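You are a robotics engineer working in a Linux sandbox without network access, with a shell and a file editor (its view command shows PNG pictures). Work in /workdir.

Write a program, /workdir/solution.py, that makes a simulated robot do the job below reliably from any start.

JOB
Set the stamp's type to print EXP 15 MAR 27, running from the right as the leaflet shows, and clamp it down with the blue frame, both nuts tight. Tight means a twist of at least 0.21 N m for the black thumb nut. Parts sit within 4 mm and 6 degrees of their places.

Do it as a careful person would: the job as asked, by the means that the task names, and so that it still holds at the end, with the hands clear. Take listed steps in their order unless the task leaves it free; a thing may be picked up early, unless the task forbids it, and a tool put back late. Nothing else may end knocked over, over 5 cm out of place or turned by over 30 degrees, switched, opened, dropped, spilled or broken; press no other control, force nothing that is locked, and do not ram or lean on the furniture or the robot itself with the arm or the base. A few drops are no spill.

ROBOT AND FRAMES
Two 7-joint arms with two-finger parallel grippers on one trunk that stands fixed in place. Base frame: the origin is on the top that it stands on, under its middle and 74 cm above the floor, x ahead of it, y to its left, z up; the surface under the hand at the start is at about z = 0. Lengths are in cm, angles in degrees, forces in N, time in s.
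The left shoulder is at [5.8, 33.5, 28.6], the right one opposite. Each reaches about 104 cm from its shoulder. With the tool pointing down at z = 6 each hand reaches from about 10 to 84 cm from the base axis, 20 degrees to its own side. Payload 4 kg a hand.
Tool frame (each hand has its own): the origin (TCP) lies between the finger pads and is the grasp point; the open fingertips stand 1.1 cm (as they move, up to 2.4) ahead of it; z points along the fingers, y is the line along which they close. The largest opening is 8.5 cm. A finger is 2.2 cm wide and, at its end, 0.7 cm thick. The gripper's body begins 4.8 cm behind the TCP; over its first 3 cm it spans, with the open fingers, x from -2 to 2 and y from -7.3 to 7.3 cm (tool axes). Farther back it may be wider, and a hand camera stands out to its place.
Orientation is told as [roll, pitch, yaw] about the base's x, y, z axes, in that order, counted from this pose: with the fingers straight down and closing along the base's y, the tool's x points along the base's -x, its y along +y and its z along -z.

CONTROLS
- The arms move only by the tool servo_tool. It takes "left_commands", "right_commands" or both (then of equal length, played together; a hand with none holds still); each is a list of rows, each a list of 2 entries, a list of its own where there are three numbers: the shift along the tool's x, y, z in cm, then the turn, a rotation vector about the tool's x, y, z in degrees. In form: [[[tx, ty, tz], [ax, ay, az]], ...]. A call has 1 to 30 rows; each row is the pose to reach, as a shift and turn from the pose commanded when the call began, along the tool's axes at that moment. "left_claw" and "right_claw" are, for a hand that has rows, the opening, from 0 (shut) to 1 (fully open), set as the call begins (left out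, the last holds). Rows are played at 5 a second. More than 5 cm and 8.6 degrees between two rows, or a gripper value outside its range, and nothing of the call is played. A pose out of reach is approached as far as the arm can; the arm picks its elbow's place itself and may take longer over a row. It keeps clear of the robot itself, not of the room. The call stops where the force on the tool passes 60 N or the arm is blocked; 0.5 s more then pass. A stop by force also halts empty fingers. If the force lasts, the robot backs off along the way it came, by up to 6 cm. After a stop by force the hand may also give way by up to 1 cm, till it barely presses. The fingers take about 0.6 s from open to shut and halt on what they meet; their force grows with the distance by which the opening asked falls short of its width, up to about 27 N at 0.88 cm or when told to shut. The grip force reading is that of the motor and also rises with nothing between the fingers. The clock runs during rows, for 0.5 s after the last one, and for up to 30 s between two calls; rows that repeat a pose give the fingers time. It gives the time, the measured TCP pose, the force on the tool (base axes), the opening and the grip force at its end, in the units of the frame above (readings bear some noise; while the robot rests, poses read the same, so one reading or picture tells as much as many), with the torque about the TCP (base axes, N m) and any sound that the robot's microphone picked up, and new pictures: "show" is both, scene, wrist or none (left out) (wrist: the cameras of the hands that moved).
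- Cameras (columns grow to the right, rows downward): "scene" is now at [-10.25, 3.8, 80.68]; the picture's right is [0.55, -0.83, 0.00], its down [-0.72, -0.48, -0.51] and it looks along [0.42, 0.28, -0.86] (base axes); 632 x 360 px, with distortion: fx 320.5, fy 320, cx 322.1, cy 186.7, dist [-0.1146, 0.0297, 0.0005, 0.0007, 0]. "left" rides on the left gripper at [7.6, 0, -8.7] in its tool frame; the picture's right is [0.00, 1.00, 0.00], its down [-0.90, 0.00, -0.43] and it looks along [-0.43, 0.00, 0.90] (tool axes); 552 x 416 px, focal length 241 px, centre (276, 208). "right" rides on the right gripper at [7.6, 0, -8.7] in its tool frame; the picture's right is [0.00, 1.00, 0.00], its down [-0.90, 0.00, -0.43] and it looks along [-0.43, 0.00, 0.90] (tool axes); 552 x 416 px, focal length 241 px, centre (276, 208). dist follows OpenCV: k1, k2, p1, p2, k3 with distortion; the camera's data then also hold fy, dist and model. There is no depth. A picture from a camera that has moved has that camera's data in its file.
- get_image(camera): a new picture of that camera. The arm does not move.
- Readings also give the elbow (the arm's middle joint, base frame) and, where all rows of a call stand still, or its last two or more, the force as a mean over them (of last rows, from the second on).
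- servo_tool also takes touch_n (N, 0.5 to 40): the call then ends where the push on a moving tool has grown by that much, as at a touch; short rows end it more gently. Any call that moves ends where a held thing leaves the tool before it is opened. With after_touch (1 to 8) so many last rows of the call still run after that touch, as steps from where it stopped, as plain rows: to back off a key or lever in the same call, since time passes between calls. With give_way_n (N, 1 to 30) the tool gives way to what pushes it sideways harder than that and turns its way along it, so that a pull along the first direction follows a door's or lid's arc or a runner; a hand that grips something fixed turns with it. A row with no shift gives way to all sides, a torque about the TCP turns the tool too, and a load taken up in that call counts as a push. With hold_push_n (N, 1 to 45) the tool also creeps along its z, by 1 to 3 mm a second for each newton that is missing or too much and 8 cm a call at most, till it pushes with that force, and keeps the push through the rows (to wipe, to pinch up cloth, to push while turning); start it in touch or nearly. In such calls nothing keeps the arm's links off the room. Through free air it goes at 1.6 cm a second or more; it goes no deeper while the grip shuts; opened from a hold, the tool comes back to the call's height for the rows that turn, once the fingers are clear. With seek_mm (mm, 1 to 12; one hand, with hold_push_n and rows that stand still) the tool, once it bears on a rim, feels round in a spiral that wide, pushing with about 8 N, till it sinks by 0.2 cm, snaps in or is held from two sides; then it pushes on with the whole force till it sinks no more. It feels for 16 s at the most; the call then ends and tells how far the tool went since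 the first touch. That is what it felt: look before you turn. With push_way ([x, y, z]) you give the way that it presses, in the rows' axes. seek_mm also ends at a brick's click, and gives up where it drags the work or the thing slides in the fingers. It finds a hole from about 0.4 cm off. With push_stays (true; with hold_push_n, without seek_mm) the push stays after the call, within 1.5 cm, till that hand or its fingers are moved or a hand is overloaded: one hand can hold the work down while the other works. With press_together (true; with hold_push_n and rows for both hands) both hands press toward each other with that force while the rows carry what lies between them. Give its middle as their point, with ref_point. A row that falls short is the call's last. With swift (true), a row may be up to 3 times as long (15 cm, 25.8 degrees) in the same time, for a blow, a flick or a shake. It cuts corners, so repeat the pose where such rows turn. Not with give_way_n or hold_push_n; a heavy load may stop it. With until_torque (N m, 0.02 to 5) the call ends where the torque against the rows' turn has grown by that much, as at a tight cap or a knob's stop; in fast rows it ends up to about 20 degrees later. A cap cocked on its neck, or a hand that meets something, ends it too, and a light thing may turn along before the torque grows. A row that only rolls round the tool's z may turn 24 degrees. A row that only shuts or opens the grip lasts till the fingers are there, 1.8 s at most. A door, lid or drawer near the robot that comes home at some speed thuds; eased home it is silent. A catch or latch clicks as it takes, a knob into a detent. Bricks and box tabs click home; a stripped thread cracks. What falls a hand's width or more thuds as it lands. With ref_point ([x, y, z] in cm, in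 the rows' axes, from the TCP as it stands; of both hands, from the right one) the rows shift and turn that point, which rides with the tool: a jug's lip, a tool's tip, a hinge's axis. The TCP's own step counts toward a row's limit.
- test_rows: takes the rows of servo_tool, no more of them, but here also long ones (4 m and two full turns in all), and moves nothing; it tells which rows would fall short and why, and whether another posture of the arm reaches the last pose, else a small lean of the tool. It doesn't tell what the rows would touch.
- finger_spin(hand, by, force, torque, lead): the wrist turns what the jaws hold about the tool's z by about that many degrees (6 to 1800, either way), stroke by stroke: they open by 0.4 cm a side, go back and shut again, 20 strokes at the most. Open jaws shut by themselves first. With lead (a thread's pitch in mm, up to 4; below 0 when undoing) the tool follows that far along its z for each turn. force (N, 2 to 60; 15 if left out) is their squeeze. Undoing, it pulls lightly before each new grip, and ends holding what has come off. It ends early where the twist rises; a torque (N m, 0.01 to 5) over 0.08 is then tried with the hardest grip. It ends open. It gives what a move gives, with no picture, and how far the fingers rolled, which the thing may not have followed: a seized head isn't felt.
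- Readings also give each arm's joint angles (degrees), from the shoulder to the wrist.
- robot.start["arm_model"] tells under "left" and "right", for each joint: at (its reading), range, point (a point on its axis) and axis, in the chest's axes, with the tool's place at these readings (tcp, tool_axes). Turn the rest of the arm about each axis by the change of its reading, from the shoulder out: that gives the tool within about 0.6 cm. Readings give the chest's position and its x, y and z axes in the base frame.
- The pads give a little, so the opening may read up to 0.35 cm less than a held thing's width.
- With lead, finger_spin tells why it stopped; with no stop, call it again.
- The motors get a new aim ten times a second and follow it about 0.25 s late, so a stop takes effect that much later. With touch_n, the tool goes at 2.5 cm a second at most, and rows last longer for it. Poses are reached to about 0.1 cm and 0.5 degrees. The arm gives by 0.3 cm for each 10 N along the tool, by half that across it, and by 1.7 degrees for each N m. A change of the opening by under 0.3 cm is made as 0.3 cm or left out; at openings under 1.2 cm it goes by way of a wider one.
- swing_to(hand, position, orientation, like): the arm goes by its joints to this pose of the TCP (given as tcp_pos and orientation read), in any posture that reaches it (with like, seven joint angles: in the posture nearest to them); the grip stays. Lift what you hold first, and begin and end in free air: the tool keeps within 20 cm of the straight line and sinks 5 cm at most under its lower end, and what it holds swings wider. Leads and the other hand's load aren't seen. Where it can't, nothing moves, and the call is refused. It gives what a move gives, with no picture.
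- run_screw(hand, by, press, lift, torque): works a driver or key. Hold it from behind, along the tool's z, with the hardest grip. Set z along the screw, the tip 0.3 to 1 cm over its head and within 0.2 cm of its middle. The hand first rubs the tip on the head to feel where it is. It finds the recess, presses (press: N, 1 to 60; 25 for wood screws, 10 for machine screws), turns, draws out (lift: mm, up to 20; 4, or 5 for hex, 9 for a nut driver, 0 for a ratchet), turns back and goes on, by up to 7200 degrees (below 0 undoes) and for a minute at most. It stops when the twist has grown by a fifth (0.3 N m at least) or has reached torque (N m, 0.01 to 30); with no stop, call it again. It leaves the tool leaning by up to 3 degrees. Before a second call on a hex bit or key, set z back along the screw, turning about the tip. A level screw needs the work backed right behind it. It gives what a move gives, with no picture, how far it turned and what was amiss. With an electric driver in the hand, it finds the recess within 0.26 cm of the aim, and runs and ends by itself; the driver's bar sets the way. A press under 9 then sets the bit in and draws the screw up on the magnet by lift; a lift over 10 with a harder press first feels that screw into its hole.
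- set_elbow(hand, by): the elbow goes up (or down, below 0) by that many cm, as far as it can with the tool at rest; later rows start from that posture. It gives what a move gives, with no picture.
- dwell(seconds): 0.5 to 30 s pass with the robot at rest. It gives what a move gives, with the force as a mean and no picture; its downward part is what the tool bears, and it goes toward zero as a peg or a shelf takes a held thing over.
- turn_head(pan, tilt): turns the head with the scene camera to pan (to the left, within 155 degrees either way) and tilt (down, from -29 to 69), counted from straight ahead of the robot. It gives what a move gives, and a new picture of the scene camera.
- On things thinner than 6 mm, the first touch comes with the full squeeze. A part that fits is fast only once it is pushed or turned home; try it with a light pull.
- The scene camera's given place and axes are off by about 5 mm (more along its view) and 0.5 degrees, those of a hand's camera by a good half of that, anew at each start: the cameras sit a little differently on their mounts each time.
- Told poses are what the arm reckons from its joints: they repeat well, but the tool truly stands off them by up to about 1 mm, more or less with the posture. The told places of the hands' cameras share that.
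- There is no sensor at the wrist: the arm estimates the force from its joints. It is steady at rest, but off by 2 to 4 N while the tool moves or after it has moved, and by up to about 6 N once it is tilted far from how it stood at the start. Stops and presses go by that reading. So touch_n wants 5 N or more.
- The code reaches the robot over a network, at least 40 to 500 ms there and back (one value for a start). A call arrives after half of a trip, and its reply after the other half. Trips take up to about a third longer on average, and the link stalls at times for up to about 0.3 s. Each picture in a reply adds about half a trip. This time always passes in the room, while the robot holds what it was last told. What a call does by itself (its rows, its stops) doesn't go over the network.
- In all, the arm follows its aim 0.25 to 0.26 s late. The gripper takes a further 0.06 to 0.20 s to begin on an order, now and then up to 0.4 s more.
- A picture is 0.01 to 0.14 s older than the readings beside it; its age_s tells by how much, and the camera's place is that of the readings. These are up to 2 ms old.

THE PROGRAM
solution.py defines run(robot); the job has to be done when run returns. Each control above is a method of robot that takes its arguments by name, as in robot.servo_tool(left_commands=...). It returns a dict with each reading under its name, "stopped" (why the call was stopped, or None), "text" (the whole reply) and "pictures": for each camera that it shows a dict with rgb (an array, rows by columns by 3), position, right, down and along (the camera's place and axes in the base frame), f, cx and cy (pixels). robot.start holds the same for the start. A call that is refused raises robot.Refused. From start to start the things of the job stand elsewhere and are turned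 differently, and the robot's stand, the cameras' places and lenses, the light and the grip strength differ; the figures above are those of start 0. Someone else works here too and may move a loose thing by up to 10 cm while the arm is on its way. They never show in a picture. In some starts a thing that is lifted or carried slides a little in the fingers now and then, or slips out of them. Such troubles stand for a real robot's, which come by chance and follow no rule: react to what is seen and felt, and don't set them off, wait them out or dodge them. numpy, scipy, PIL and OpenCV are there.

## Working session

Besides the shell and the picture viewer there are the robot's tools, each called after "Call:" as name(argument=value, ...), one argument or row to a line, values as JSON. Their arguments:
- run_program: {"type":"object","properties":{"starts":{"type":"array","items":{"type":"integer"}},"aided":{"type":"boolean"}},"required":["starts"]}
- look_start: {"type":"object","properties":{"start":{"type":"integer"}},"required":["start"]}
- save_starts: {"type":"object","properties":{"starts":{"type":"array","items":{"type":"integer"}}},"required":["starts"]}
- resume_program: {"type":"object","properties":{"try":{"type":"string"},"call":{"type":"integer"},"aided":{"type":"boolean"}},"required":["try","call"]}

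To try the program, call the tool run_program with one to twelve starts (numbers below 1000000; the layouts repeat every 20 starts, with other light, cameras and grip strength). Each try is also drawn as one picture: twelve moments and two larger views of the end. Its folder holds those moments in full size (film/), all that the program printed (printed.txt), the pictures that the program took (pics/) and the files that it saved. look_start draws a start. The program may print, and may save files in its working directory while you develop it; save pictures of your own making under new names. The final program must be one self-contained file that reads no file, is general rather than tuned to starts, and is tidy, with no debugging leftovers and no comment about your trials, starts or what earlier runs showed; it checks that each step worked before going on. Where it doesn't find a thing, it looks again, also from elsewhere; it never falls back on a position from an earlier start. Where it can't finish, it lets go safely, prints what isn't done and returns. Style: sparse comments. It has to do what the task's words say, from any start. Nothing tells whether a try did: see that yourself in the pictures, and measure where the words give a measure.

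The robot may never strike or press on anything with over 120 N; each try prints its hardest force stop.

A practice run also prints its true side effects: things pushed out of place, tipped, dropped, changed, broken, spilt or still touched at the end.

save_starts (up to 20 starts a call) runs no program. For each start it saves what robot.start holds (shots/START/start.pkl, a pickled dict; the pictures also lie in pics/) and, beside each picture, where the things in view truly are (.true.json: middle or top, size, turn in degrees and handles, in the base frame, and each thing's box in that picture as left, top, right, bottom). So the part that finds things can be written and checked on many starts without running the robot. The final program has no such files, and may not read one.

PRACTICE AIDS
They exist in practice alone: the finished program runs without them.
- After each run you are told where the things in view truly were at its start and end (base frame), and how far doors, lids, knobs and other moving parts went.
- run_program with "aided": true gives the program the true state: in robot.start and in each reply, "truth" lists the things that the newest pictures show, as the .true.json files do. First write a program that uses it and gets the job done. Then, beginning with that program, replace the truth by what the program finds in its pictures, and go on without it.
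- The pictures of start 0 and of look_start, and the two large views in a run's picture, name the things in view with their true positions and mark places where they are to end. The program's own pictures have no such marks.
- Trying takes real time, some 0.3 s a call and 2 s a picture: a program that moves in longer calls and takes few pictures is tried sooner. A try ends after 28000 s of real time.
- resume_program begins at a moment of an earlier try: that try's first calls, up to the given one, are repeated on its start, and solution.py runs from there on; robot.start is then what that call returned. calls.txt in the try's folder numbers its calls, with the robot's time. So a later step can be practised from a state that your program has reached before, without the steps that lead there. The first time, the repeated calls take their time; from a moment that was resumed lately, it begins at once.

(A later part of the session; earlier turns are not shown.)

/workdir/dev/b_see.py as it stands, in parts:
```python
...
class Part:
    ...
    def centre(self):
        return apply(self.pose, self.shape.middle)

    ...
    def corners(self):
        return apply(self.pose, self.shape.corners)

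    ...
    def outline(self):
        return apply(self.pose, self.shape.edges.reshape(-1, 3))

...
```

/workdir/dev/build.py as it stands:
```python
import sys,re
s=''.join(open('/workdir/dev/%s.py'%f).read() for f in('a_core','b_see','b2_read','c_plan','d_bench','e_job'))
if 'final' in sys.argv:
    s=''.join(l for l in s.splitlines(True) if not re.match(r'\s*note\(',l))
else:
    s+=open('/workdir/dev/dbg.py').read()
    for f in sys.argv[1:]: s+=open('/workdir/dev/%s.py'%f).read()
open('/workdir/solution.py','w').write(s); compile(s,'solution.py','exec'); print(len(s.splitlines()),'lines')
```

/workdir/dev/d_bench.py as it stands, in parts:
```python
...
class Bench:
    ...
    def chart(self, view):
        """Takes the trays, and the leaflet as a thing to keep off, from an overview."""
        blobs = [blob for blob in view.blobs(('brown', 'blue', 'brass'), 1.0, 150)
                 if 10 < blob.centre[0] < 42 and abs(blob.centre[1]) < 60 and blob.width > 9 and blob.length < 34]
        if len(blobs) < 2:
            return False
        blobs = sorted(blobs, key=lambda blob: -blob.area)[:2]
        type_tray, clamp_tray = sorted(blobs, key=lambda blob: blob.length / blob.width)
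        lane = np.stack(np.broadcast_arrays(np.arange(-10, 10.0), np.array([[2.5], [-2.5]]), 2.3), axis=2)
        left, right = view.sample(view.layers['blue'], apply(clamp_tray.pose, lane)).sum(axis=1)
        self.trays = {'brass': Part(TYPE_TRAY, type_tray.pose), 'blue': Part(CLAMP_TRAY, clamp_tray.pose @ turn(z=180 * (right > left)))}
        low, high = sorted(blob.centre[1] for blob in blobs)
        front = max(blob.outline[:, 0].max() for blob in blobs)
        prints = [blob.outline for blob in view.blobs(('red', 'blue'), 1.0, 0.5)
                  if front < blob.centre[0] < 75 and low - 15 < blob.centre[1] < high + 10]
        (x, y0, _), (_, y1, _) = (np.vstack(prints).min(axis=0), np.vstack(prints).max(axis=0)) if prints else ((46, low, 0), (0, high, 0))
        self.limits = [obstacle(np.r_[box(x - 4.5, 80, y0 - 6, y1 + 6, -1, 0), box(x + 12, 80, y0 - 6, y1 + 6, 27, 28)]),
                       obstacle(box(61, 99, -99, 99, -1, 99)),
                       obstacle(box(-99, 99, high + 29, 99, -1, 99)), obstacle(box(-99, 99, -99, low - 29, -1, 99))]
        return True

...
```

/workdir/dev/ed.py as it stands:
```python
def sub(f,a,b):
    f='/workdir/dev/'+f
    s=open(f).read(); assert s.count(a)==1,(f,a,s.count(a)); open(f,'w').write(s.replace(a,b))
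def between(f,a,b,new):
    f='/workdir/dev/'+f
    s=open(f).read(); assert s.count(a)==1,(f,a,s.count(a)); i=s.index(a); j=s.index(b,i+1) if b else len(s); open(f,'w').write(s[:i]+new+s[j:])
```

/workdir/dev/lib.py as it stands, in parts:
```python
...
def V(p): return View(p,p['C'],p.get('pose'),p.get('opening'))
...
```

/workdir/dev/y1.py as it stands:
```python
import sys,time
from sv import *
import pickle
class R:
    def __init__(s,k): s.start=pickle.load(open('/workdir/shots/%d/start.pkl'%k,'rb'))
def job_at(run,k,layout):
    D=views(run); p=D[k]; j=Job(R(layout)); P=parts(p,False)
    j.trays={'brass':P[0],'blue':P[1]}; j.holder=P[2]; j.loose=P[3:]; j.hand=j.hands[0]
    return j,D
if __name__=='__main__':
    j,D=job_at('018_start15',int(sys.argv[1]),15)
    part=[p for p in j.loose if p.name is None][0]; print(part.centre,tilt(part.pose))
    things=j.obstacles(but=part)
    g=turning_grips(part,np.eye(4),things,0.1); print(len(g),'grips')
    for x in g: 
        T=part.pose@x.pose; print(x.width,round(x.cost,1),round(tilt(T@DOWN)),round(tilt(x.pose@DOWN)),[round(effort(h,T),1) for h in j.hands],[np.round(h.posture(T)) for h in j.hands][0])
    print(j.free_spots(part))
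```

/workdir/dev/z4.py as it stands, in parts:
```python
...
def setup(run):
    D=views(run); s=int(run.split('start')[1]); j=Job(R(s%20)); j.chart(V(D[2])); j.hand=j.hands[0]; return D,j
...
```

```bash
cd /workdir/dev; (timeout 550 python z6.py 2>&1 | tail -30) & (timeout 550 python z10.py 2>&1 | tail -25); wait
```

```text
023_start70 94 1 truth [ 24.5 -18.7   0.7] 0.0 | e0.06 t0 m1.03 
023_start70 108 3 truth [ 11.92 -30.86   0.  ] -1 | e1.89 t90 m0.39 ghost
023_start70 125 3 truth [ 41.58 -24.64   0.  ] -1 | e2.04 t90 m0.37 ghost
023_start70 154 3 truth [ 12.54 -29.65   0.  ] -1 | e2.26 t90 m0.48 ghost
024_start88 132 3 truth [ 24.1 -33.4   1.3] 0.0 | e0.05 t0 m0.94 
025_start183 67 3 truth [ 28.  -15.2   1.3] 180.0 | e0.00 t180 m0.89 
025_start183 68 1 truth [ 28.  -15.2   1.3] 180.0 | e0.05 t180 m0.92 
025_start183 69 1 truth [34.  -1.3  0.7] 180.0 | e0.01 t180 m1.07 
025_start183 71 1 truth [14.  12.5  1.3] 90.0 | e0.37 t90 m1.02 BAD
025_start183 76 3 truth [14.  12.5  1.3] 90.0 | e0.19 t90 m0.95 
025_start183 82 3 truth [14.6 12.5  1.3] 90.0 | e0.30 t79 m0.91 
025_start183 84 1 truth [14.1  0.4  1.3] 90.0 | e0.61 t90 m0.97 BAD
025_start183 124 3 truth [14.2  1.1  1.3] 90.0 | e0.14 t90 m1.00 
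025_start183 125 1 truth [14.2  1.1  1.3] 90.0 | e0.43 t90 m1.03 BAD
025_start183 128 1 truth [14.   6.7  0.7] 0.0 | e0.04 t0 m1.02 
025_start190 56 3 truth [ 18.3 -17.1   1.3] 90.0 | e0.10 t90 m0.95 
025_start190 57 1 truth [ 18.3 -17.1   1.3] 90.0 | e0.10 t90 m0.98 
025_start190 62 3 truth [ 25.  -17.6   1.1] 39.0 | e1.15 t90 m0.73 BAD
025_start190 63 1 truth [ 25.  -17.6   1.1] 39.0 | e1.25 t90 m0.90 BAD
025_start190 68 3 truth [ 18.4 -17.9   1.3] 90.0 | e0.11 t90 m0.99 
025_start190 69 1 truth [ 18.4 -17.9   1.3] 90.0 | e0.14 t90 m0.93 
025_start190 74 3 truth [ 24.5 -17.5   1. ] 33.0 | e0.46 t0 m0.59 BAD
025_start190 89 1 truth [13.9 -0.3  1.3] 90.0 | e0.41 t90 m1.10 BAD
025_start190 119 1 truth [13.6 -0.5  1.3] 90.0 | e0.14 t90 m1.11 
right 19.0 of 30 merit [0.892 0.921 0.972]
023_start61 (1.15)
023_start62 (1.02) (0.52) 1.06 (0.72) 1.05
023_start63 (0.69) (0.74) 0.74 BAD k40 e0.4 t8/42 1.00
023_start69 (0.98) (1.02) (1.19)
024_start81 (0.99) 1.11 (0.95) 1.09 (1.04) 1.11 (1.11) 1.13 (1.10) 1.13 (1.22) 1.16 (1.21) 1.15 (0.43) (0.46) 1.08 (0.37) (0.36) 0.93 0.96 (0.92) 0.95
024_start82 (0.88) 1.07 (1.20) 1.15
024_start83 (0.86) 1.04 (1.05) 1.11 (1.03) 1.08 (1.18) (1.17) 1.11 1.12 (1.13) (1.16) 1.10 1.10 (1.15) (1.16) 1.16 1.15
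024_start84 (1.11) 1.09 (1.10) 1.10 (1.17) 1.11 (1.07) 1.04 (1.05) 0.99 (1.05) 0.98 (1.01) 0.95
024_start88 (1.08) 1.14 (1.18) 1.15 (1.20) 1.08
024_start95 (0.98) 1.04 (1.00) 1.05
024_start98 (1.08) 1.12 (1.04) 1.12 (1.17) 1.15 (1.13) 1.14
025_start180 (1.09) 1.10 (1.10) 1.08
025_start183 (0.93) 1.07 (0.96) 1.02 (0.75) 1.02 (1.15) 1.12
025_start184 (1.18) 1.13 (1.13) 1.15 (1.03) 1.12 (1.19) 1.17 (1.15) 1.16
025_start185 (1.13) 1.16 (1.06) 1.08 (0.97) 1.09 (0.90) 1.10 1.10 (0.41) 1.07 (0.27) 1.04
025_start195 (0.77) 1.02 (1.01) 1.05 (1.00) 1.06
025_start196 (0.95) 1.13 (1.03) 1.13
025_start198 (1.01) 1.14 (1.15) 1.17 (0.83) 1.09
026_start181 (0.99) 1.09 (0.98) 1.06 (1.08) 1.10 (1.20) 1.13
026_start183 (0.90) 1.06 (1.15) 1.16
026_start184 (1.13) 1.10 (1.21) 1.16 (1.20) 1.16 (1.19) 1.18 (1.18) 1.17
026_start185 (1.04) 1.11
026_start188
026_start195 (1.00) 0.98 (1.00) 0.98
026_start196 (0.95) 1.14 (1.13) 1.13
026_start198 (0.97) 1.13 (0.85) 1.04 (1.15) 1.17
028_start188 (0.84) 1.05 (0.79) 1.05 (1.13) 1.10
028_start195 (0.99) 0.97 BAD k35 e0.9 t8/8 (1.15) 1.13
2 92
```

```bash
cd /workdir/runs; grep -h "finge" 027_start30[23]/log.txt | cut -c1-60,150-520 | head -20; cat /workdir/dev/sm.py; cat /workdir/dev/mg.py; ls 027_start302
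```

```text
#203 369s finge l [25.0, -4.15, 6.21] [0.3, 0.2, -99.3] F[2.'fingers rolled: 940.0', 'strokes: 6']
#205 442s finge l [24.96, -4.18, 6.01] [0.4, -0.3, -99.4] F[['fingers rolled: 900.0', 'strokes: 6']
#207 481s finge l [24.99, -4.17, 5.94] [0.0, 0.3, -4.3] F[0. twist at the wrist rose to the torque asked for ['fingers rolled: 321.0', 'strokes: 4']
#208 494s finge l [24.99, -4.2, 5.93] [0.0, 0.3, -20.9] F[0.wist at the wrist rose to the torque asked for ['fingers rolled: 17.0', 'strokes: 2']
#209 505s finge l [25.0, -4.21, 5.93] [0.1, 0.2, -32.3] F[1.twist at the wrist rose to the torque asked for ['fingers rolled: 8.0', 'strokes: 2']
#238 608s finge l [24.98, 15.79, 5.97] [0.2, -0.1, -99.6] F[['fingers rolled: 970.0', 'strokes: 6']
#240 681s finge l [24.93, 15.79, 5.79] [0.4, 0.0, -99.9] F[0'fingers rolled: 900.0', 'strokes: 6']
#242 720s finge l [24.92, 15.81, 5.67] [-0.4, 0.6, 3.2] F[0.wist at the wrist rose to the torque asked for ['fingers rolled: 295.0', 'strokes: 4']
#243 731s finge l [24.93, 15.8, 5.66] [-0.2, 0.7, -3.5] F[0.st at the wrist rose to the torque asked for ['fingers rolled: 1.0', 'strokes: 2']
#244 743s finge l [24.93, 15.79, 5.62] [0.1, 0.8, -5.2] F[1.wist at the wrist rose to the torque asked for ['fingers rolled: 1.0', 'strokes: 2']
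#198 416s finge l [24.95, -4.21, 6.27] [0.4, -0.4, -99.3] F[ ['fingers rolled: 940.0', 'strokes: 6']
#202 492s finge l [24.87, -4.25, 5.97] [0.9, -0.1, -99.3] F[ ['fingers rolled: 900.0', 'strokes: 6']
#204 532s finge l [24.9, -4.23, 5.95] [0.4, 0.1, -16.3] F[0.wist at the wrist rose to the torque asked for ['fingers rolled: 329.0', 'strokes: 4']
#205 544s finge l [24.92, -4.24, 5.93] [0.3, 0.0, -21.4] F[0twist at the wrist rose to the torque asked for ['fingers rolled: 2.0', 'strokes: 2']
#206 555s finge l [24.96, -4.25, 5.93] [0.2, 0.0, -25.2] F[-twist at the wrist rose to the torque asked for ['fingers rolled: 2.0', 'strokes: 2']
#235 666s finge l [24.95, 15.72, 5.95] [0.0, 0.0, -100.4] F['fingers rolled: 970.0', 'strokes: 6']
#237 738s finge l [24.95, 15.83, 5.74] [-0.2, 0.6, -100.9] F  ['fingers rolled: 900.0', 'strokes: 6']
#239 778s finge l [24.88, 15.76, 5.68] [-0.5, 0.7, 8.4] F[0.twist at the wrist rose to the torque asked for ['fingers rolled: 303.0', 'strokes: 4']
#240 790s finge l [24.89, 15.77, 5.68] [-0.2, 0.6, 6.5] F[0.st at the wrist rose to the torque asked for ['fingers rolled: 1.0', 'strokes: 2']
#241 802s finge l [24.91, 15.77, 5.65] [0.1, 0.7, -4.4] F[-0wist at the wrist rose to the torque asked for ['fingers rolled: 8.0', 'strokes: 2']
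import sys,glob,re
for d in sorted(glob.glob('/workdir/runs/%s*'%sys.argv[1])):
    L=open(d+'/log.txt').read().split('\n'); out=[]; step=''; low={}; hs=[]; cf=[]
    for l in L:
        if 'STEP' in l: step=l.split('STEP')[1].strip().replace('putting the ','').replace('tightening the ','T-').replace('laying the ','').replace(' on','').replace('type ','')
        elif 'lowered' in l: low[step]=low.get(step,0)+1
        elif '* holder' in l: hs.append(float(l.split()[-1]))
        if '* confirm' in l:
            m=float(l.split()[-1]); cf.append(m)
        if 'SLIP' in l: out.append('%s:SLIP%s'%(step,re.sub(r'\.\d+','',l[l.index('['):])))
        if 'mishap' in l: out.append(step+':mishap')
        if 'REFUSED' in l: out.append(step+':REFUSED')
        if re.search(r'#\d+ test',l): out.append(step+':short')
        if '* inspect' in l: out.append('%s:insp%s'%(step,l.split()[-1]))
        if '* plan' in l:
            a=l.split(); i=a.index('lean')
            if float(a[i+1])>1 or float(a[i+2])>1: out.append('%s:lean%.0f/%.0f'%(step,float(a[i+1]),float(a[i+2])))
        if 'found holder' in l and step!='finding the things': out.append(step+':refind')
        if re.search('blocked|passed|out of reach',l) and l.startswith('#') and ' test ' not in l: out.append(step+':'+l.split()[0]+'BLOCK')
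        if 'Traceback' in l: out.append('CRASH')
    o=[]
    for x in out:
        if o and o[-1][0]==x: o[-1][1]+=1
        else: o.append([x,1])
    print(d.split('/')[-1],L[-2][-9:],'hold %.2f'%min(hs or [0]),'conf %.2f'%min(cf or [0]),{k:v for k,v in low.items() if v>1},' '.join(x+('x%d'%n if n>1 else '') for x,n in o))
import glob,re,sys,collections,numpy as np
R=collections.defaultdict(list)
for pre in sys.argv[1:]:
  for f in sorted(glob.glob('/workdir/runs/%s*/log.txt'%pre)):
    run=f.split('/')[-2].replace('start',''); step=''; upset=False
    for l in open(f):
        if 'STEP' in l: step=l.split('STEP')[1].split()[0]; upset=False
        if 'SLIP' in l: upset=True
        if upset: continue
        n=re.findall(r'-?\d+\.\d+',l)
        if '* holder' in l: R['holder>0.45 '+step].append((float(n[-1]),run))
        elif '* found holder' in l: R['found>0.55'].append((float(n[-1]),run))
        elif m:=re.search(r'\* confirm (\S+)',l): R['confirm>0.7 '+(m[1] if m[1] in('blank','frame','nut') else 'type')].append((float(n[-1]),run))
        elif '* frame in hand' in l: R['inhand>0.5'].append((float(n[-1]),run))
        elif '* frame seat' in l: a=np.array(n,float); R['seat>0.65 '+step].append((a[0],run)); R['seat lead>-0.02 '+step].append((a[0]-a[1:].max(),run))
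        elif '* nut height' in l: R['nuth>0.65 '+step].append((float(n[-1]),run)); h=float(n[2]); R['nut high>-4.2' if h>3.45 else 'nut low>-3.5'].append((-h,run))
        elif '* stud' in l: R['stud>0.42'].append((float(n[-1]),run))
        elif m:=re.search(r'\* read (\S+) (\S+)',l): R['read '+('blank' if m[1]=='blank' else 'type')].append((float(n[-1]) if n else 9,run+':'+m[1]+'/'+m[2]))
for k in sorted(R):
    v=sorted(R[k]); print('%-26s n%-4d med %.2f low:'%(k,len(v),v[len(v)//2][0]),*['%.2f(%s)'%x for x in v[:4]])
calls.txt
film
film.png
log.txt
pics
printed.txt
solution.py
views.pkl
```

```bash
cd /workdir/dev; cat z4.py | head -40; cat z22.py; cat z25.py; cat lib.py
```

```text
from y1 import *
def fr(x,y,z,yaw,roll,pitch=0): return Part(FRAME,shift(x,y,z)@turn(z=yaw)@turn(y=pitch)@turn(x=roll)@shift(z=-.25),'frame')
def setup(run):
    D=views(run); s=int(run.split('start')[1]); j=Job(R(s%20)); j.chart(V(D[2])); j.hand=j.hands[0]; return D,j
if __name__=='__main__':
  for run in sys.argv[1:]:
    D,j=setup(run); seen=[]
    # frames as they were inspected
    import re
    L=open('/workdir/runs/%s/log.txt'%run).read().split('\n'); k=0; cases=[]
    for l in L:
        m=re.search(r'LOOK(\d+)',l)
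        if m: k=int(m[1])
        m=re.search(r'inspect (\d) \(None \[(.*)\] (\S+) (\S+)\) (\S+)',l)
        if m and float(m[5])>.62 and any(t[0]=='FRAME' for t in D[min(k+1,len(D)-1)]['things'])+1 and sum(t[0] in('WORD','DIGIT','BLANK') and t[1][2,3]>1.2 for t in D[k]['things'])>=7:
            c=np.array(m[2].split(),float)
            if all(np.linalg.norm(c-o)>.4 for o in seen): seen.append(c); cases.append((k,int(m[1]),c))
    for k,n,c in cases:
        P=parts(D[k],False); j.trays={'brass':P[0],'blue':P[1]}; j.holder=P[2]; j.fitted=P[3:10]; j.loose=[p for p in P[10:] if p.shape is not FRAME]
        part,merit=recognise([V(D[i]) for i in range(k-n+1,k+1)],[FRAME],c,j.things())
        if part is None: continue
        j.admit(part); t=time.time()
        goals=[(j.holder.pose @ shift(z=FRAME_SEAT + 0.6) @ turn(z=yaw),0) for yaw in (0, 180)]
        a=next(plans(j.hands,j.hand,part,top_grips(FRAME),goals,j.obstacles(but=part)),None) if tilt(part.pose)<30 else None
        b=next(j.restaging_plans(part),None)
        f=lambda p:p and (p.hand.name,apply(p.grip.pose,[0,0,tip_length(p.grip.width)]).round(2),round(p.grip.width,1),p.goal[:2,3].round(0))
        print(run,k,part.centre.round(1),'roll %.0f pitch %.0f'%(np.degrees(np.arcsin(part.pose[2,1])),np.degrees(np.arcsin(part.pose[2,0]))),'%.2f'%merit,'| direct',f(a),'| rescue',f(b),'%.1fs'%(time.time()-t))
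        if not a and not b:
            j.loose.remove(part); j.travel=lambda *a:False; j.drag(part)
from z4 import *
R_=(pickle.load(open('/tmp/insp0.pkl','rb'))+pickle.load(open('/tmp/insp1.pkl','rb')))
out=[]
for i,(run,k,b,ps,t) in enumerate(R_):
    if (len(sys.argv)>3 and str(i) not in sys.argv[3:]) or (len(sys.argv)<=3 and i%2!=int(sys.argv[1])): continue
    vs=[V(p|{'rgb':cv2.imdecode(p['png'],1)}) for p in ps]; things=parts(ps[-1],False); t0=time.time()
    part,merit=recognise(vs,SHAPES['brass'],b,things)
    if part is None: out.append((i,run,k,9,999,0,False,0,t['tilt'],0,0)); continue
    out.append((i,run,k,np.linalg.norm((part.centre-t['centre'])[:2]),abs(tilt(part.pose)-t['tilt']),merit,part.shape is shape_of(t['name']),part.name,t['tilt'],tilt(part.pose),time.time()-t0))
    if len(sys.argv)>3: print(out[-1],part.centre,t['centre'])
pickle.dump(out,open('/tmp/r_%s_%s.pkl'%(sys.argv[2],sys.argv[1]),'wb'))
from z4 import *
import lib
R_=(pickle.load(open('/tmp/insp0.pkl','rb'))+pickle.load(open('/tmp/insp1.pkl','rb')))
_s=lib.settle
def st(views,patches,part,spread,others):
    p,m=_s(views,patches,part,spread,others); lib.PP=patches
    if m>.95: print('   from %.0f/%.0f -> %s tilt %.0f yaw %.0f %s ov %.2f merit %.2f afloat %.2f read %s'%(tilt(part.pose),bearing(part.pose[:,0]),p.centre.round(2),tilt(p.pose),bearing(p.pose[:,0]),p.name,overlap(patches,p),m,clearance(apply(p.pose,p.shape.edges.reshape(-1,3)),others),read(views,p)[1]))
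    return p,m
lib.settle=st
for i in map(int,sys.argv[1:]):
    run,k,b,ps,t=R_[i]; vs=[V(p|{'rgb':cv2.imdecode(p['png'],1)}) for p in ps]; th=parts(ps[-1],False)
    print(i,t['centre'],t['yaw'],t['tilt'],b); recognise(vs,SHAPES['brass'],b,th); print(' truth:')
    sh=shape_of(t['name'])
    for s in (1,-1):
        st(vs,lib.PP,Part(sh,shift(*t['centre'])@turn(z=t['yaw'])@turn(x=s*t['tilt'])@shift(*-sh.middle)),LOOSE,th)
import numpy as np, itertools, os
def note(*a): print(*a)
for f in ('a_core','b_see','b2_read','c_plan','d_bench','e_job'):
    if os.path.exists('/workdir/dev/%s.py'%f): exec(open('/workdir/dev/%s.py'%f).read())
from dat import *
import dat
np.set_printoptions(precision=3,suppress=True,linewidth=170)
def V(p): return View(p,p['C'],p.get('pose'),p.get('opening'))
def TT(t): return shift(t['centre'][0],t['centre'][1],t['foot_top_z'][0])@turn(z=t['yaw'])
def overlay(v,items,sc=3,half=None,gam=.7):
    im=(255*(cv2.resize(v.rgb,None,fx=sc,fy=sc,interpolation=cv2.INTER_CUBIC).clip(0,255)/255)**gam).astype(np.uint8)
    for part in items:
        if not len(part.shape.edges): continue
        e=apply(part.pose,part.shape.edges); ok=~part.hides(e.mean(1),v.eye)
        for a,b in np.clip((v.project(e[ok])+.5)*sc-.5,-9999,9999): cv2.line(im,tuple(((a*.75+b*.25)*16).astype(int)),tuple(((a*.25+b*.75)*16).astype(int)),(0,255,0),1,cv2.LINE_AA,4)
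    if half:
        c=(v.project(items[0].centre)*sc).astype(int); h=half*sc
        im=np.pad(im,((h,h),(h,h),(0,0)))[max(c[1],0):max(c[1],0)+2*h,max(c[0],0):max(c[0],0)+2*h].copy()
    return im
def padcal(p,M):
    v=View(p,M); best=(0,None)
    for d in sorted(itertools.product((0,-.35,.35),repeat=3),key=lambda d:np.abs(d).sum()):
        G,q=fit_edges([v],Part(PADS,shift(*d)),(.3,)*6,(10,6,4,3,2,1.5),pivot=M[:3,3])
        if q>.6: G,q=fit_edges([v],Part(PADS,shift(*G.pose[:3,3])),(.3,)*6,(4,3,2,1.5,1.5),pivot=M[:3,3])
        if q>best[0]: best=(q,G.pose)
        if q>.78: break
    return inv(best[1])@M
def load(s):
    D=dat.load(s)
    for n in('left','right'):
        p=[p for p in D if p['cam']==n][0]; M=padcal(p,p['M'])
        for p in D:
            if p['cam']==n: p['C']=p['pose']@M
    return D
def shape_of(k):
    k=k.split()[0]
    return WORD if k in('expiry','march','april') else BLANK if k=='blank' else NUT if k.startswith('nut') else DIGIT
for _s,(x,y) in ((TYPE_TRAY,(10,9.5)),(CLAMP_TRAY,(13.5,7.5))):
    _s.edges=pieces([np.multiply(edge, [s, s, 1]) for s in (1, -1) for edge in (((x, 2 - y, 1.2), (x, y - 2, 1.2)), ((2 - x, y, 1.2), (x - 2, y, 1.2)))],2.0)
```

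```bash
cd /workdir/runs; cat 02*/log.txt | grep " finge " | sed -E 's/.*(by=[0-9]+ orque=[0-9.]+)/\1/; s/fingers rolled: [0-9.-]+/rolled/; s/strokes: [0-9]+/strokes/' | sort | uniq -c | sort -rn | head -20; cd ../dev; python - <<'E'
from z4 import *
import lib
for d in sorted(glob.glob('/workdir/runs/02[5-9]_*')):
    run=d.split('/')[-1]
    D,j=setup(run)
    v=V(D[2])
    blobs = [blob for blob in v.blobs(('brown', 'blue', 'brass'), 1.0, 150) if 10 < blob.centre[0] < 42 and abs(blob.centre[1]) < 60 and blob.width > 9 and blob.length < 34]
    front=max(b.outline[:,0].max() for b in blobs)
    print(run,'%.1f %.1f'%(front,j.limits[0].corners[:,0].min()+4.5),end=' | ')
E
```

```text
    184 by=1800 orque=0.2   ['rolled', 'strokes']
    179 by=60 orque=0.35  the twist at the wrist rose to the torque asked for ['rolled', 'strokes']
     99 by=1800 orque=0.2  the twist at the wrist rose to the torque asked for ['rolled', 'strokes']
     19 by=60 orque=0.35   ['rolled', 'strokes']
      4 by=60 orque=0.29  the twist at the wrist rose to the torque asked for ['rolled', 'strokes']
      1 by=60 orque=0.29   ['rolled', 'strokes']
      1 by=60 orque=0.25  the twist at the wrist rose to the torque asked for ['rolled', 'strokes']
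025_start180 38.3 49.0 | 025_start183 36.7 44.3 | 025_start184 40.9 48.9 | 025_start185 39.1 48.8 | 025_start190 40.8 48.4 | 025_start195 35.6 43.4 | 025_start196 41.1 46.7 | 025_start198 40.2 50.4 | 026_start181 40.1 50.5 | 026_start183 36.6 44.1 | 026_start184 40.9 48.9 | 026_start185 39.1 48.8 | 026_start188 41.9 49.6 | 026_start195 35.6 43.4 | 026_start196 40.8 46.7 | 026_start198 40.2 50.4 | 027_start302 38.3 44.4 | 027_start303 37.7 44.8 | 027_start307 39.6 49.5 | 027_start309 41.1 50.1 | 027_start311 43.0 44.4 | 027_start312 40.1 49.7 | 027_start314 38.6 48.0 | 027_start316 40.1 45.0 | 028_start188 41.9 49.6 | 028_start195 35.6 43.4 | 028_start311 43.1 44.4 | 028_start322 39.7 45.9 | 028_start323 36.8 44.7 | 028_start329 41.4 49.6 | 028_start331 43.0 44.8 | 028_start336 40.4 46.0 | 
```

```bash
cd /workdir/dev; python - <<'E'
from ed import *
sub('d_bench.py',"""        (x, y0, _), (_, y1, _) = (np.vstack(prints).min(axis=0), np.vstack(prints).max(axis=0)) if prints else ((46, low, 0), (0, high, 0))
""","""        leaflet = np.vstack(prints or [(front + 7, low, 0), (front + 7, high, 0)])
        x, y0, y1 = leaflet[:, 0].min(), leaflet[:, 1].min(), leaflet[:, 1].max()
""")
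E
python build.py; grep -n "leaflet" /workdir/solution.py
```

```text
1955 lines
1153:        """Takes the trays, and the leaflet as a thing to keep off, from an overview."""
1167:        leaflet = np.vstack(prints or [(front + 7, low, 0), (front + 7, high, 0)])
1168:        x, y0, y1 = leaflet[:, 0].min(), leaflet[:, 1].min(), leaflet[:, 1].max()
```

Call:
run_program(
  starts=[400,401,404,405,406,408,410,413,415,417,418,419],
  aided=true,
)

```text
start 400: the program ran to its end; ended at 831 s after 298 calls; force stops 0; side effects: none; picture: runs/029_start400/film.png
truly, at the start (base frame, cm): type holder middle [25.0, 15.8, 2.4], turned -90.0 degrees; expiry type middle [32.8, 41.3, 2.0], turned -90.0 degrees; blank type middle [21.2, 41.3, 1.8], turned -90.0 degrees; one type middle [27.0, 38.9, 2.0], turned -90.0 degrees; five type middle [21.2, 46.8, 2.0], turned -90.0 degrees; march type middle [32.8, 34.9, 2.0], turned -90.0 degrees; two type middle [27.0, 34.1, 2.0], turned -90.0 degrees; seven type middle [27.0, 48.5, 2.0], turned -90.0 degrees; clamp frame middle [24.2, -6.2, 2.1], turned -13.0 degrees; black thumb nut middle [18.3, -11.7, 1.3], turned 167.0 degrees; black thumb nut middle [27.0, -13.7, 1.3], turned 167.0 degrees; date stamp leaflet middle [55.6, 15.7, 13.3], turned -87.0 degrees; april type middle [32.8, 47.7, 2.0], turned -90.0 degrees; clamp tray middle [23.6, -8.6, 0.9], turned -103.0 degrees; four type middle [27.0, 43.7, 2.0], turned -90.0 degrees; type tray middle [27.0, 41.3, 0.6], turned -90.0 degrees
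truly, at the end (base frame, cm): type holder middle [25.0, 15.8, 2.4], turned -90.0 degrees; expiry type middle [25.0, 10.8, 2.8], turned -90.0 degrees; blank type middle [25.0, 13.1, 2.6], turned -90.0 degrees; one type middle [25.0, 14.4, 2.8], turned -90.0 degrees; five type middle [25.0, 15.7, 2.8], turned -90.0 degrees; march type middle [25.0, 18.0, 2.8], turned -90.0 degrees; two type middle [25.0, 20.3, 2.8], turned -90.0 degrees; seven type middle [25.0, 21.6, 2.8], turned -90.0 degrees; clamp frame middle [25.0, 15.9, 2.8], turned 90.0 degrees; black thumb nut middle [25.0, 25.8, 3.8], turned 153.0 degrees; black thumb nut middle [25.0, 5.8, 3.8], turned 165.0 degrees
Done: the type is set for EXP 15 MAR 27 and clamped, both nuts tight.

start 401: the program ran to its end; ended at 897 s after 293 calls; force stops 0; side effects: none; picture: runs/029_start401/film.png
truly, at the start (base frame, cm): type holder middle [25.0, -4.2, 2.4], turned -90.0 degrees; expiry type middle [35.2, 23.0, 2.0], turned -90.0 degrees; blank type middle [23.6, 23.1, 1.8], turned -90.0 degrees; one type middle [29.4, 20.6, 2.0], turned -90.0 degrees; five type middle [23.6, 28.6, 2.0], turned -90.0 degrees; march type middle [35.2, 16.6, 2.0], turned -90.0 degrees; two type middle [29.4, 15.8, 2.0], turned -90.0 degrees; seven type middle [29.4, 30.2, 2.0], turned -90.0 degrees; clamp frame middle [27.4, -26.7, 2.1], turned 1.0 degrees; black thumb nut middle [23.0, -33.5, 1.3], turned -179.0 degrees; black thumb nut middle [32.0, -33.3, 1.3], turned -179.0 degrees; date stamp leaflet middle [57.9, -9.1, 13.3], turned -91.0 degrees; clamp tray middle [27.4, -29.2, 0.9], turned -89.0 degrees; april type middle [35.2, 29.4, 2.0], turned -90.0 degrees; four type middle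 [29.4, 25.4, 2.0], turned -90.0 degrees; type tray middle [29.4, 23.0, 0.6], turned -90.0 degrees
truly, at the end (base frame, cm): type holder middle [25.0, -4.2, 2.4], turned -90.0 degrees; expiry type middle [25.0, -9.2, 2.8], turned -90.0 degrees; blank type middle [25.0, -6.9, 2.6], turned -90.0 degrees; one type middle [25.0, -5.6, 2.8], turned -90.0 degrees; five type middle [25.0, -4.3, 2.8], turned -90.0 degrees; march type middle [25.0, -2.0, 2.8], turned -90.0 degrees; two type middle [25.0, 0.3, 2.8], turned -90.0 degrees; seven type middle [25.0, 1.6, 2.8], turned -90.0 degrees; clamp frame middle [25.0, -4.3, 2.8], turned -90.0 degrees; black thumb nut middle [25.0, -14.2, 3.8], turned 143.0 degrees; black thumb nut middle [25.0, 5.8, 3.8], turned 166.0 degrees
Done: the type is set for EXP 15 MAR 27 and clamped, both nuts tight.

start 404: the program ran to its end; ended at 776 s after 261 calls; force stops 0; side effects: none; picture: runs/029_start404/film.png
truly, at the start (base frame, cm): type holder middle [21.5, -10.7, 2.4], turned -178.0 degrees; expiry type middle [35.8, 23.6, 2.0], turned -86.0 degrees; blank type middle [24.2, 22.9, 1.8], turned -86.0 degrees; one type middle [30.2, 20.9, 2.0], turned -86.0 degrees; five type middle [23.9, 28.4, 2.0], turned -86.0 degrees; march type middle [36.2, 17.3, 2.0], turned -86.0 degrees; two type middle [30.5, 16.1, 2.0], turned -86.0 degrees; seven type middle [29.5, 30.4, 2.0], turned -86.0 degrees; clamp frame middle [27.4, -25.3, 2.1], turned -5.0 degrees; black thumb nut middle [22.4, -31.6, 1.3], turned 175.0 degrees; black thumb nut middle [31.4, -32.3, 1.3], turned 175.0 degrees; date stamp leaflet middle [56.3, 1.1, 13.3], turned -94.0 degrees; april type middle [35.4, 30.0, 2.0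], turned -86.0 degrees; four type middle [29.8, 25.7, 2.0], turned -86.0 degrees; type tray middle [30.0, 23.3, 0.6], turned -86.0 degrees; eight type middle [24.6, 17.4, 2.0], turned -86.0 degrees
truly, at the end (base frame, cm): type holder middle [21.5, -10.6, 2.4], turned -178.0 degrees; expiry type middle [16.5, -10.8, 2.8], turned -178.0 degrees; blank type middle [18.8, -10.7, 2.6], turned -178.0 degrees; one type middle [20.1, -10.7, 2.8], turned -178.0 degrees; five type middle [21.4, -10.6, 2.8], turned -178.0 degrees; march type middle [23.7, -10.5, 2.8], turned -178.0 degrees; two type middle [26.0, -10.5, 2.8], turned -178.0 degrees; seven type middle [27.3, -10.4, 2.8], turned -178.0 degrees; clamp frame middle [21.5, -10.6, 2.8], turned 2.0 degrees; black thumb nut middle [31.5, -10.3, 3.8], turned 173.0 degrees; black thumb nut middle [11.5, -11.0, 3.8], turned 145.0 degrees
Done: the type is set for EXP 15 MAR 27 and clamped, both nuts tight.

start 405: the program ran to its end; ended at 776 s after 254 calls; force stops 0; side effects: none; picture: runs/029_start405/film.png
truly, at the start (base frame, cm): type holder middle [23.9, -13.8, 2.4], turned 170.0 degrees; expiry type middle [32.8, 21.3, 2.0], turned -90.0 degrees; blank type middle [21.2, 21.3, 1.8], turned -90.0 degrees; one type middle [27.0, 18.9, 2.0], turned -90.0 degrees; five type middle [21.2, 26.8, 2.0], turned -90.0 degrees; march type middle [32.8, 14.9, 2.0], turned -90.0 degrees; two type middle [27.0, 14.1, 2.0], turned -90.0 degrees; seven type middle [27.0, 28.5, 2.0], turned -90.0 degrees; clamp frame middle [26.7, -26.1, 2.1], turned 0.0 degrees; black thumb nut middle [22.2, -32.8, 1.3], turned 180.0 degrees; black thumb nut middle [31.2, -32.8, 1.3], turned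 180.0 degrees; date stamp leaflet middle [56.4, 6.5, 13.3], turned -91.0 degrees; clamp tray middle [26.7, -28.6, 0.9], turned -90.0 degrees; april type middle [32.8, 27.7, 2.0], turned -90.0 degrees; four type middle [27.0, 23.7, 2.0], turned -90.0 degrees; type tray middle [27.0, 21.3, 0.6], turned -90.0 degrees
truly, at the end (base frame, cm): type holder middle [23.9, -13.8, 2.4], turned 170.0 degrees; expiry type middle [19.0, -12.9, 2.8], turned 170.0 degrees; blank type middle [21.2, -13.3, 2.6], turned 170.0 degrees; one type middle [22.5, -13.5, 2.8], turned 170.0 degrees; five type middle [23.8, -13.8, 2.8], turned 170.0 degrees; march type middle [26.1, -14.2, 2.8], turned 170.0 degrees; two type middle [28.3, -14.6, 2.8], turned 170.0 degrees; seven type middle [29.6, -14.9, 2.8], turned 170.0 degrees; clamp frame middle [24.0, -13.8, 2.8], turned -10.0 degrees; black thumb nut middle [14.1, -12.0, 3.8], turned 139.0 degrees; black thumb nut middle [33.7, -15.6, 3.8], turned 161.0 degrees
Done: the type is set for EXP 15 MAR 27 and clamped, both nuts tight.

start 406: the program ran to its end; ended at 762 s after 260 calls; force stops 0; side effects: none; picture: runs/029_start406/film.png
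truly, at the start (base frame, cm): type holder middle [25.0, 5.8, 2.4], turned -90.0 degrees; expiry type middle [36.6, 31.9, 2.0], turned -93.0 degrees; blank type middle [25.0, 32.5, 1.8], turned -93.0 degrees; one type middle [30.7, 29.8, 2.0], turned -93.0 degrees; five type middle [25.2, 38.0, 2.0], turned -93.0 degrees; march type middle [36.2, 25.5, 2.0], turned -93.0 degrees; two type middle [30.4, 25.0, 2.0], turned -93.0 degrees; seven type middle [31.1, 39.4, 2.0], turned -93.0 degrees; clamp frame middle [24.5, -15.8, 2.1], turned 4.0 degrees; black thumb nut middle [20.5, -22.8, 1.3], turned -176.0 degrees; black thumb nut middle [29.5, -22.2, 1.3], turned -176.0 degrees; date stamp leaflet middle [55.6, -2.3, 13.3], turned -83.0 degrees; april type middle [36.9, 38.3, 2.0], turned -93.0 degrees; four type middle [30.9, 34.6, 2.0], turned -93.0 degrees; clamp tray middle [24.7, -18.3, 0.9], turned -86.0 degrees; type tray middle [30.8, 32.2, 0.6], turned -93.0 degrees
truly, at the end (base frame, cm): type holder middle [24.9, 5.8, 2.4], turned -90.0 degrees; expiry type middle [24.9, 0.8, 2.8], turned -90.0 degrees; blank type middle [25.0, 3.1, 2.6], turned -90.0 degrees; one type middle [24.9, 4.4, 2.8], turned -90.0 degrees; five type middle [25.0, 5.7, 2.8], turned -90.0 degrees; march type middle [25.0, 8.0, 2.8], turned -90.0 degrees; two type middle [25.0, 10.3, 2.8], turned -90.0 degrees; seven type middle [24.9, 11.6, 2.8], turned -90.0 degrees; clamp frame middle [25.0, 5.8, 2.8], turned -90.0 degrees; black thumb nut middle [25.0, -4.2, 3.8], turned -173.0 degrees; black thumb nut middle [24.9, 15.8, 3.8], turned -148.0 degrees
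Done: the type is set for EXP 15 MAR 27 and clamped, both nuts tight.

start 408: the program ran to its end; ended at 795 s after 286 calls; force stops 0; side effects: none; picture: runs/029_start408/film.png
truly, at the start (base frame, cm): type holder middle [25.0, -4.2, 2.4], turned -90.0 degrees; expiry type middle [32.8, 21.3, 2.0], turned -90.0 degrees; blank type middle [21.2, 21.3, 1.8], turned -90.0 degrees; one type middle [27.0, 18.9, 2.0], turned -90.0 degrees; five type middle [21.2, 26.8, 2.0], turned -90.0 degrees; march type middle [32.8, 14.9, 2.0], turned -90.0 degrees; two type middle [27.0, 14.1, 2.0], turned -90.0 degrees; seven type middle [27.0, 28.5, 2.0], turned -90.0 degrees; clamp frame middle [28.0, -26.3, 2.1], turned 5.0 degrees; black thumb nut middle [24.1, -33.4, 1.3], turned -175.0 degrees; black thumb nut middle [33.1, -32.6, 1.3], turned -175.0 degrees; april type middle [32.8, 27.7, 2.0], turned -90.0 degrees; clamp tray middle [28.2, -28.8, 0.9], turned -85.0 degrees; four type middle [27.0, 23.7, 2.0], turned -90.0 degrees; date stamp leaflet middle [56.9, 0.5, 13.3], turned -90.0 degrees; type tray middle [27.0, 21.3, 0.6], turned -90.0 degrees
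truly, at the end (base frame, cm): type holder middle [25.0, -4.2, 2.4], turned -90.0 degrees; expiry type middle [25.0, -9.2, 2.8], turned -90.0 degrees; blank type middle [25.0, -6.9, 2.6], turned -90.0 degrees; one type middle [25.0, -5.6, 2.8], turned -90.0 degrees; five type middle [25.0, -4.3, 2.8], turned -90.0 degrees; march type middle [25.0, -2.0, 2.8], turned -90.0 degrees; two type middle [25.0, 0.3, 2.8], turned -90.0 degrees; seven type middle [25.0, 1.6, 2.8], turned -90.0 degrees; clamp frame middle [25.0, -4.2, 2.8], turned 90.0 degrees; black thumb nut middle [25.0, 5.8, 3.8], turned 168.0 degrees; black thumb nut middle [25.0, -14.2, 3.8], turned -103.0 degrees
Done: the type is set for EXP 15 MAR 27 and clamped, both nuts tight.

start 410: the program ran to its end; ended at 783 s after 265 calls; force stops 0; side effects: none; picture: runs/029_start410/film.png
truly, at the start (base frame, cm): type holder middle [25.0, -4.2, 2.4], turned -90.0 degrees; expiry type middle [32.8, 21.3, 2.0], turned -90.0 degrees; blank type middle [21.2, 21.3, 1.8], turned -90.0 degrees; one type middle [27.0, 18.9, 2.0], turned -90.0 degrees; five type middle [21.2, 26.8, 2.0], turned -90.0 degrees; march type middle [32.8, 14.9, 2.0], turned -90.0 degrees; two type middle [27.0, 14.1, 2.0], turned -90.0 degrees; seven type middle [27.0, 28.5, 2.0], turned -90.0 degrees; clamp frame middle [27.2, -25.5, 2.1], turned 4.0 degrees; black thumb nut middle [23.1, -32.5, 1.3], turned -176.0 degrees; black thumb nut middle [32.1, -31.9, 1.3], turned -176.0 degrees; date stamp leaflet middle [56.4, 3.0, 13.3], turned -85.0 degrees; april type middle [32.8, 27.7, 2.0], turned -90.0 degrees; clamp tray middle [27.4, -28.0, 0.9], turned -86.0 degrees; four type middle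 [27.0, 23.7, 2.0], turned -90.0 degrees; type tray middle [27.0, 21.3, 0.6], turned -90.0 degrees
truly, at the end (base frame, cm): type holder middle [25.0, -4.2, 2.4], turned -90.0 degrees; expiry type middle [25.0, -9.2, 2.8], turned -90.0 degrees; blank type middle [24.9, -6.9, 2.6], turned -90.0 degrees; one type middle [24.9, -5.6, 2.8], turned -90.0 degrees; five type middle [24.9, -4.3, 2.8], turned -90.0 degrees; march type middle [25.0, -2.0, 2.8], turned -90.0 degrees; two type middle [25.0, 0.3, 2.8], turned -90.0 degrees; seven type middle [25.0, 1.6, 2.8], turned -90.0 degrees; clamp frame middle [25.0, -4.2, 2.8], turned -90.0 degrees; black thumb nut middle [24.9, -14.2, 3.8], turned 158.0 degrees; black thumb nut middle [25.0, 5.8, 3.8], turned 171.0 degrees
Done: the type is set for EXP 15 MAR 27 and clamped, both nuts tight.

start 413: the program ran to its end; ended at 932 s after 278 calls; force stops 0; side effects: none; picture: runs/029_start413/film.png
truly, at the start (base frame, cm): type holder middle [25.0, 15.8, 2.4], turned -90.0 degrees; expiry type middle [34.5, 43.9, 2.0], turned -84.0 degrees; blank type middle [23.0, 42.7, 1.8], turned -84.0 degrees; one type middle [29.0, 40.9, 2.0], turned -84.0 degrees; five type middle [22.4, 48.2, 2.0], turned -84.0 degrees; march type middle [35.2, 37.5, 2.0], turned -84.0 degrees; two type middle [29.5, 36.1, 2.0], turned -84.0 degrees; seven type middle [28.0, 50.5, 2.0], turned -84.0 degrees; clamp frame middle [22.0, -6.1, 2.1], turned 12.0 degrees; black thumb nut middle [19.0, -13.6, 1.3], turned -168.0 degrees; black thumb nut middle [27.8, -11.7, 1.3], turned -168.0 degrees; april type middle [33.9, 50.3, 2.0], turned -84.0 degrees; date stamp leaflet middle [51.1, 7.8, 13.3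], turned -86.0 degrees; four type middle [28.5, 45.7, 2.0], turned -84.0 degrees; type tray middle [28.8, 43.3, 0.6], turned -84.0 degrees; eight type middle [23.5, 37.2, 2.0], turned -84.0 degrees
truly, at the end (base frame, cm): type holder middle [24.9, 15.8, 2.4], turned -90.0 degrees; expiry type middle [24.9, 10.8, 2.8], turned -90.0 degrees; blank type middle [24.9, 13.1, 2.6], turned -90.0 degrees; one type middle [24.9, 14.4, 2.8], turned -90.0 degrees; five type middle [24.9, 15.7, 2.8], turned -90.0 degrees; march type middle [24.9, 18.0, 2.8], turned -90.0 degrees; two type middle [25.0, 20.3, 2.8], turned -90.0 degrees; seven type middle [24.9, 21.7, 2.8], turned -90.0 degrees; clamp frame middle [24.9, 15.8, 2.8], turned -90.0 degrees; black thumb nut middle [24.9, 5.8, 3.8], turned 66.0 degrees; black thumb nut middle [25.0, 25.8, 3.8], turned 150.0 degrees
Done: the type is set for EXP 15 MAR 27 and clamped, both nuts tight.

start 415: the program ran to its end; ended at 869 s after 296 calls; force stops 0; side effects: none; picture: runs/029_start415/film.png
truly, at the start (base frame, cm): type holder middle [21.7, -3.0, 2.4], turned -172.0 degrees; expiry type middle [27.8, 31.3, 2.0], turned -90.0 degrees; blank type middle [16.2, 31.3, 1.8], turned -90.0 degrees; one type middle [22.0, 28.9, 2.0], turned -90.0 degrees; five type middle [16.2, 36.8, 2.0], turned -90.0 degrees; march type middle [27.8, 24.9, 2.0], turned -90.0 degrees; two type middle [22.0, 24.1, 2.0], turned -90.0 degrees; seven type middle [22.0, 38.5, 2.0], turned -90.0 degrees; clamp frame middle [23.1, -16.1, 2.1], turned 2.0 degrees; black thumb nut middle [18.8, -22.9, 1.3], turned -178.0 degrees; black thumb nut middle [27.8, -22.7, 1.3], turned -178.0 degrees;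 date stamp leaflet middle [52.0, 0.8, 13.3], turned -94.0 degrees; clamp tray middle [23.2, -18.6, 0.9], turned -88.0 degrees; april type middle [27.8, 37.7, 2.0], turned -90.0 degrees; four type middle [22.0, 33.7, 2.0], turned -90.0 degrees; type tray middle [22.0, 31.3, 0.6], turned -90.0 degrees
truly, at the end (base frame, cm): type holder middle [21.7, -2.9, 2.4], turned -171.0 degrees; expiry type middle [16.7, -3.6, 2.8], turned -172.0 degrees; blank type middle [19.0, -3.3, 2.6], turned -172.0 degrees; one type middle [20.3, -3.1, 2.8], turned -172.0 degrees; five type middle [21.6, -2.9, 2.8], turned -172.0 degrees; march type middle [23.9, -2.6, 2.8], turned -172.0 degrees; two type middle [26.1, -2.2, 2.8], turned -172.0 degrees; seven type middle [27.4, -2.0, 2.8], turned -172.0 degrees; clamp frame middle [21.7, -2.9, 2.8], turned 9.0 degrees; black thumb nut middle [11.8, -4.4, 3.8], turned -172.0 degrees; black thumb nut middle [31.6, -1.4, 3.8], turned 177.0 degrees
Done: the type is set for EXP 15 MAR 27 and clamped, both nuts tight.

start 417: the program ran to its end; ended at 786 s after 256 calls; force stops 0; side effects: none; picture: runs/029_start417/film.png
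truly, at the start (base frame, cm): type holder middle [25.0, 5.8, 2.4], turned -90.0 degrees; expiry type middle [34.9, 33.5, 2.0], turned -85.0 degrees; blank type middle [23.4, 32.5, 1.8], turned -85.0 degrees; one type middle [29.3, 30.6, 2.0], turned -85.0 degrees; five type middle [22.9, 38.0, 2.0], turned -85.0 degrees; march type middle [35.4, 27.1, 2.0], turned -85.0 degrees; two type middle [29.7, 25.8, 2.0], turned -85.0 degrees; seven type middle [28.5, 40.2, 2.0], turned -85.0 degrees; clamp frame middle [24.7, -15.5, 2.1], turned -9.0 degrees; black thumb nut middle [19.2, -21.4, 1.3], turned 171.0 degrees; black thumb nut middle [28.1, -22.8, 1.3], turned 171.0 degrees; date stamp leaflet middle [57.3, 0.8, 13.3], turned -88.0 degrees; april type middle [34.4, 39.8, 2.0], turned -85.0 degrees; clamp tray middle [24.3, -17.9, 0.9], turned -99.0 degrees; four type middle [28.9, 35.4, 2.0], turned -85.0 degrees; eight type middle [23.8, 27.0, 2.0], turned -85.0 degrees
truly, at the end (base frame, cm): type holder middle [24.9, 5.8, 2.4], turned -90.0 degrees; expiry type middle [25.0, 0.8, 2.8], turned -90.0 degrees; blank type middle [24.9, 3.1, 2.6], turned -90.0 degrees; one type middle [25.0, 4.4, 2.8], turned -90.0 degrees; five type middle [24.9, 5.7, 2.8], turned -90.0 degrees; march type middle [25.0, 8.0, 2.8], turned -90.0 degrees; two type middle [25.0, 10.3, 2.8], turned -90.0 degrees; seven type middle [24.9, 11.6, 2.8], turned -90.0 degrees; clamp frame middle [25.0, 5.7, 2.8], turned -90.0 degrees; black thumb nut middle [25.0, -4.2, 3.8], turned 173.0 degrees; black thumb nut middle [24.9, 15.8, 3.8], turned -172.0 degrees
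Done: the type is set for EXP 15 MAR 27 and clamped, both nuts tight.

start 418: the program ran to its end; ended at 833 s after 269 calls; force stops 0; side effects: none; picture: runs/029_start418/film.png
truly, at the start (base frame, cm): type holder middle [22.8, -11.0, 2.4], turned -4.0 degrees; expiry type middle [32.8, 21.3, 2.0], turned -90.0 degrees; blank type middle [21.2, 21.3, 1.8], turned -90.0 degrees; one type middle [27.0, 18.9, 2.0], turned -90.0 degrees; five type middle [21.2, 26.8, 2.0], turned -90.0 degrees; march type middle [32.8, 14.9, 2.0], turned -90.0 degrees; two type middle [27.0, 14.1, 2.0], turned -90.0 degrees; seven type middle [27.0, 28.5, 2.0], turned -90.0 degrees; clamp frame middle [26.5, -25.5, 2.1], turned 7.0 degrees; black thumb nut middle [22.8, -32.7, 1.3], turned -173.0 degrees; black thumb nut middle [31.8, -31.6, 1.3], turned -173.0 degrees; date stamp leaflet middle [58.3, -0.9, 13.3], turned -90.0 degrees; april type middle [32.8, 27.7, 2.0], turned -90.0 degrees; four type middle [27.0, 23.7, 2.0], turned -90.0 degrees; type tray middle [27.0, 21.3, 0.6], turned -90.0 degrees; eight type middle [21.2, 15.8, 2.0], turned -90.0 degrees
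truly, at the end (base frame, cm): type holder middle [22.7, -11.0, 2.4], turned -4.0 degrees; expiry type middle [27.7, -11.3, 2.8], turned -4.0 degrees; blank type middle [25.5, -11.1, 2.6], turned -4.0 degrees; one type middle [24.2, -11.1, 2.8], turned -4.0 degrees; five type middle [22.9, -11.0, 2.8], turned -4.0 degrees; march type middle [20.6, -10.8, 2.8], turned -4.0 degrees; two type middle [18.3, -10.7, 2.8], turned -4.0 degrees; seven type middle [17.0, -10.5, 2.8], turned -4.0 degrees; clamp frame middle [22.8, -11.0, 2.8], turned -4.0 degrees; black thumb nut middle [32.7, -11.7, 3.8], turned -179.0 degrees; black thumb nut middle [12.8, -10.2, 3.8], turned 124.0 degrees
Done: the type is set for EXP 15 MAR 27 and clamped, both nuts tight.

start 419: the program ran to its end; ended at 826 s after 275 calls; force stops 0; side effects: none; picture: runs/029_start419/film.png
truly, at the start (base frame, cm): type holder middle [25.0, -4.2, 2.4], turned -90.0 degrees; expiry type middle [35.2, 23.8, 2.0], turned -86.0 degrees; blank type middle [23.7, 23.0, 1.8], turned -86.0 degrees; one type middle [29.6, 21.0, 2.0], turned -86.0 degrees; five type middle [23.3, 28.5, 2.0], turned -86.0 degrees; march type middle [35.7, 17.4, 2.0], turned -86.0 degrees; two type middle [29.9, 16.2, 2.0], turned -86.0 degrees; seven type middle [29.0, 30.6, 2.0], turned -86.0 degrees; clamp frame middle [26.1, -26.3, 2.1], turned 6.0 degrees; black thumb nut middle [22.3, -33.4, 1.3], turned -174.0 degrees; black thumb nut middle [31.2, -32.5, 1.3], turned -174.0 degrees; date stamp leaflet middle [54.4, 6.5, 13.3], turned -83.0 degrees; april type middle [34.8, 30.2, 2.0], turned -86.0 degrees; four type middle [29.3, 25.8, 2.0], turned -86.0 degrees; type tray middle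 [29.4, 23.4, 0.6], turned -86.0 degrees; eight type middle [24.0, 17.6, 2.0], turned -86.0 degrees
truly, at the end (base frame, cm): type holder middle [25.0, -4.2, 2.4], turned -90.0 degrees; expiry type middle [25.0, -9.2, 2.8], turned -90.0 degrees; blank type middle [24.9, -6.9, 2.6], turned -90.0 degrees; one type middle [25.0, -5.6, 2.8], turned -90.0 degrees; five type middle [24.9, -4.3, 2.8], turned -90.0 degrees; march type middle [25.0, -2.0, 2.8], turned -90.0 degrees; two type middle [24.9, 0.3, 2.8], turned -90.0 degrees; seven type middle [24.9, 1.6, 2.8], turned -90.0 degrees; clamp frame middle [24.9, -4.2, 2.8], turned -90.0 degrees; black thumb nut middle [25.0, -14.2, 3.8], turned -171.0 degrees; black thumb nut middle [24.9, 5.8, 3.8], turned 145.0 degrees
Done: the type is set for EXP 15 MAR 27 and clamped, both nuts tight.
```

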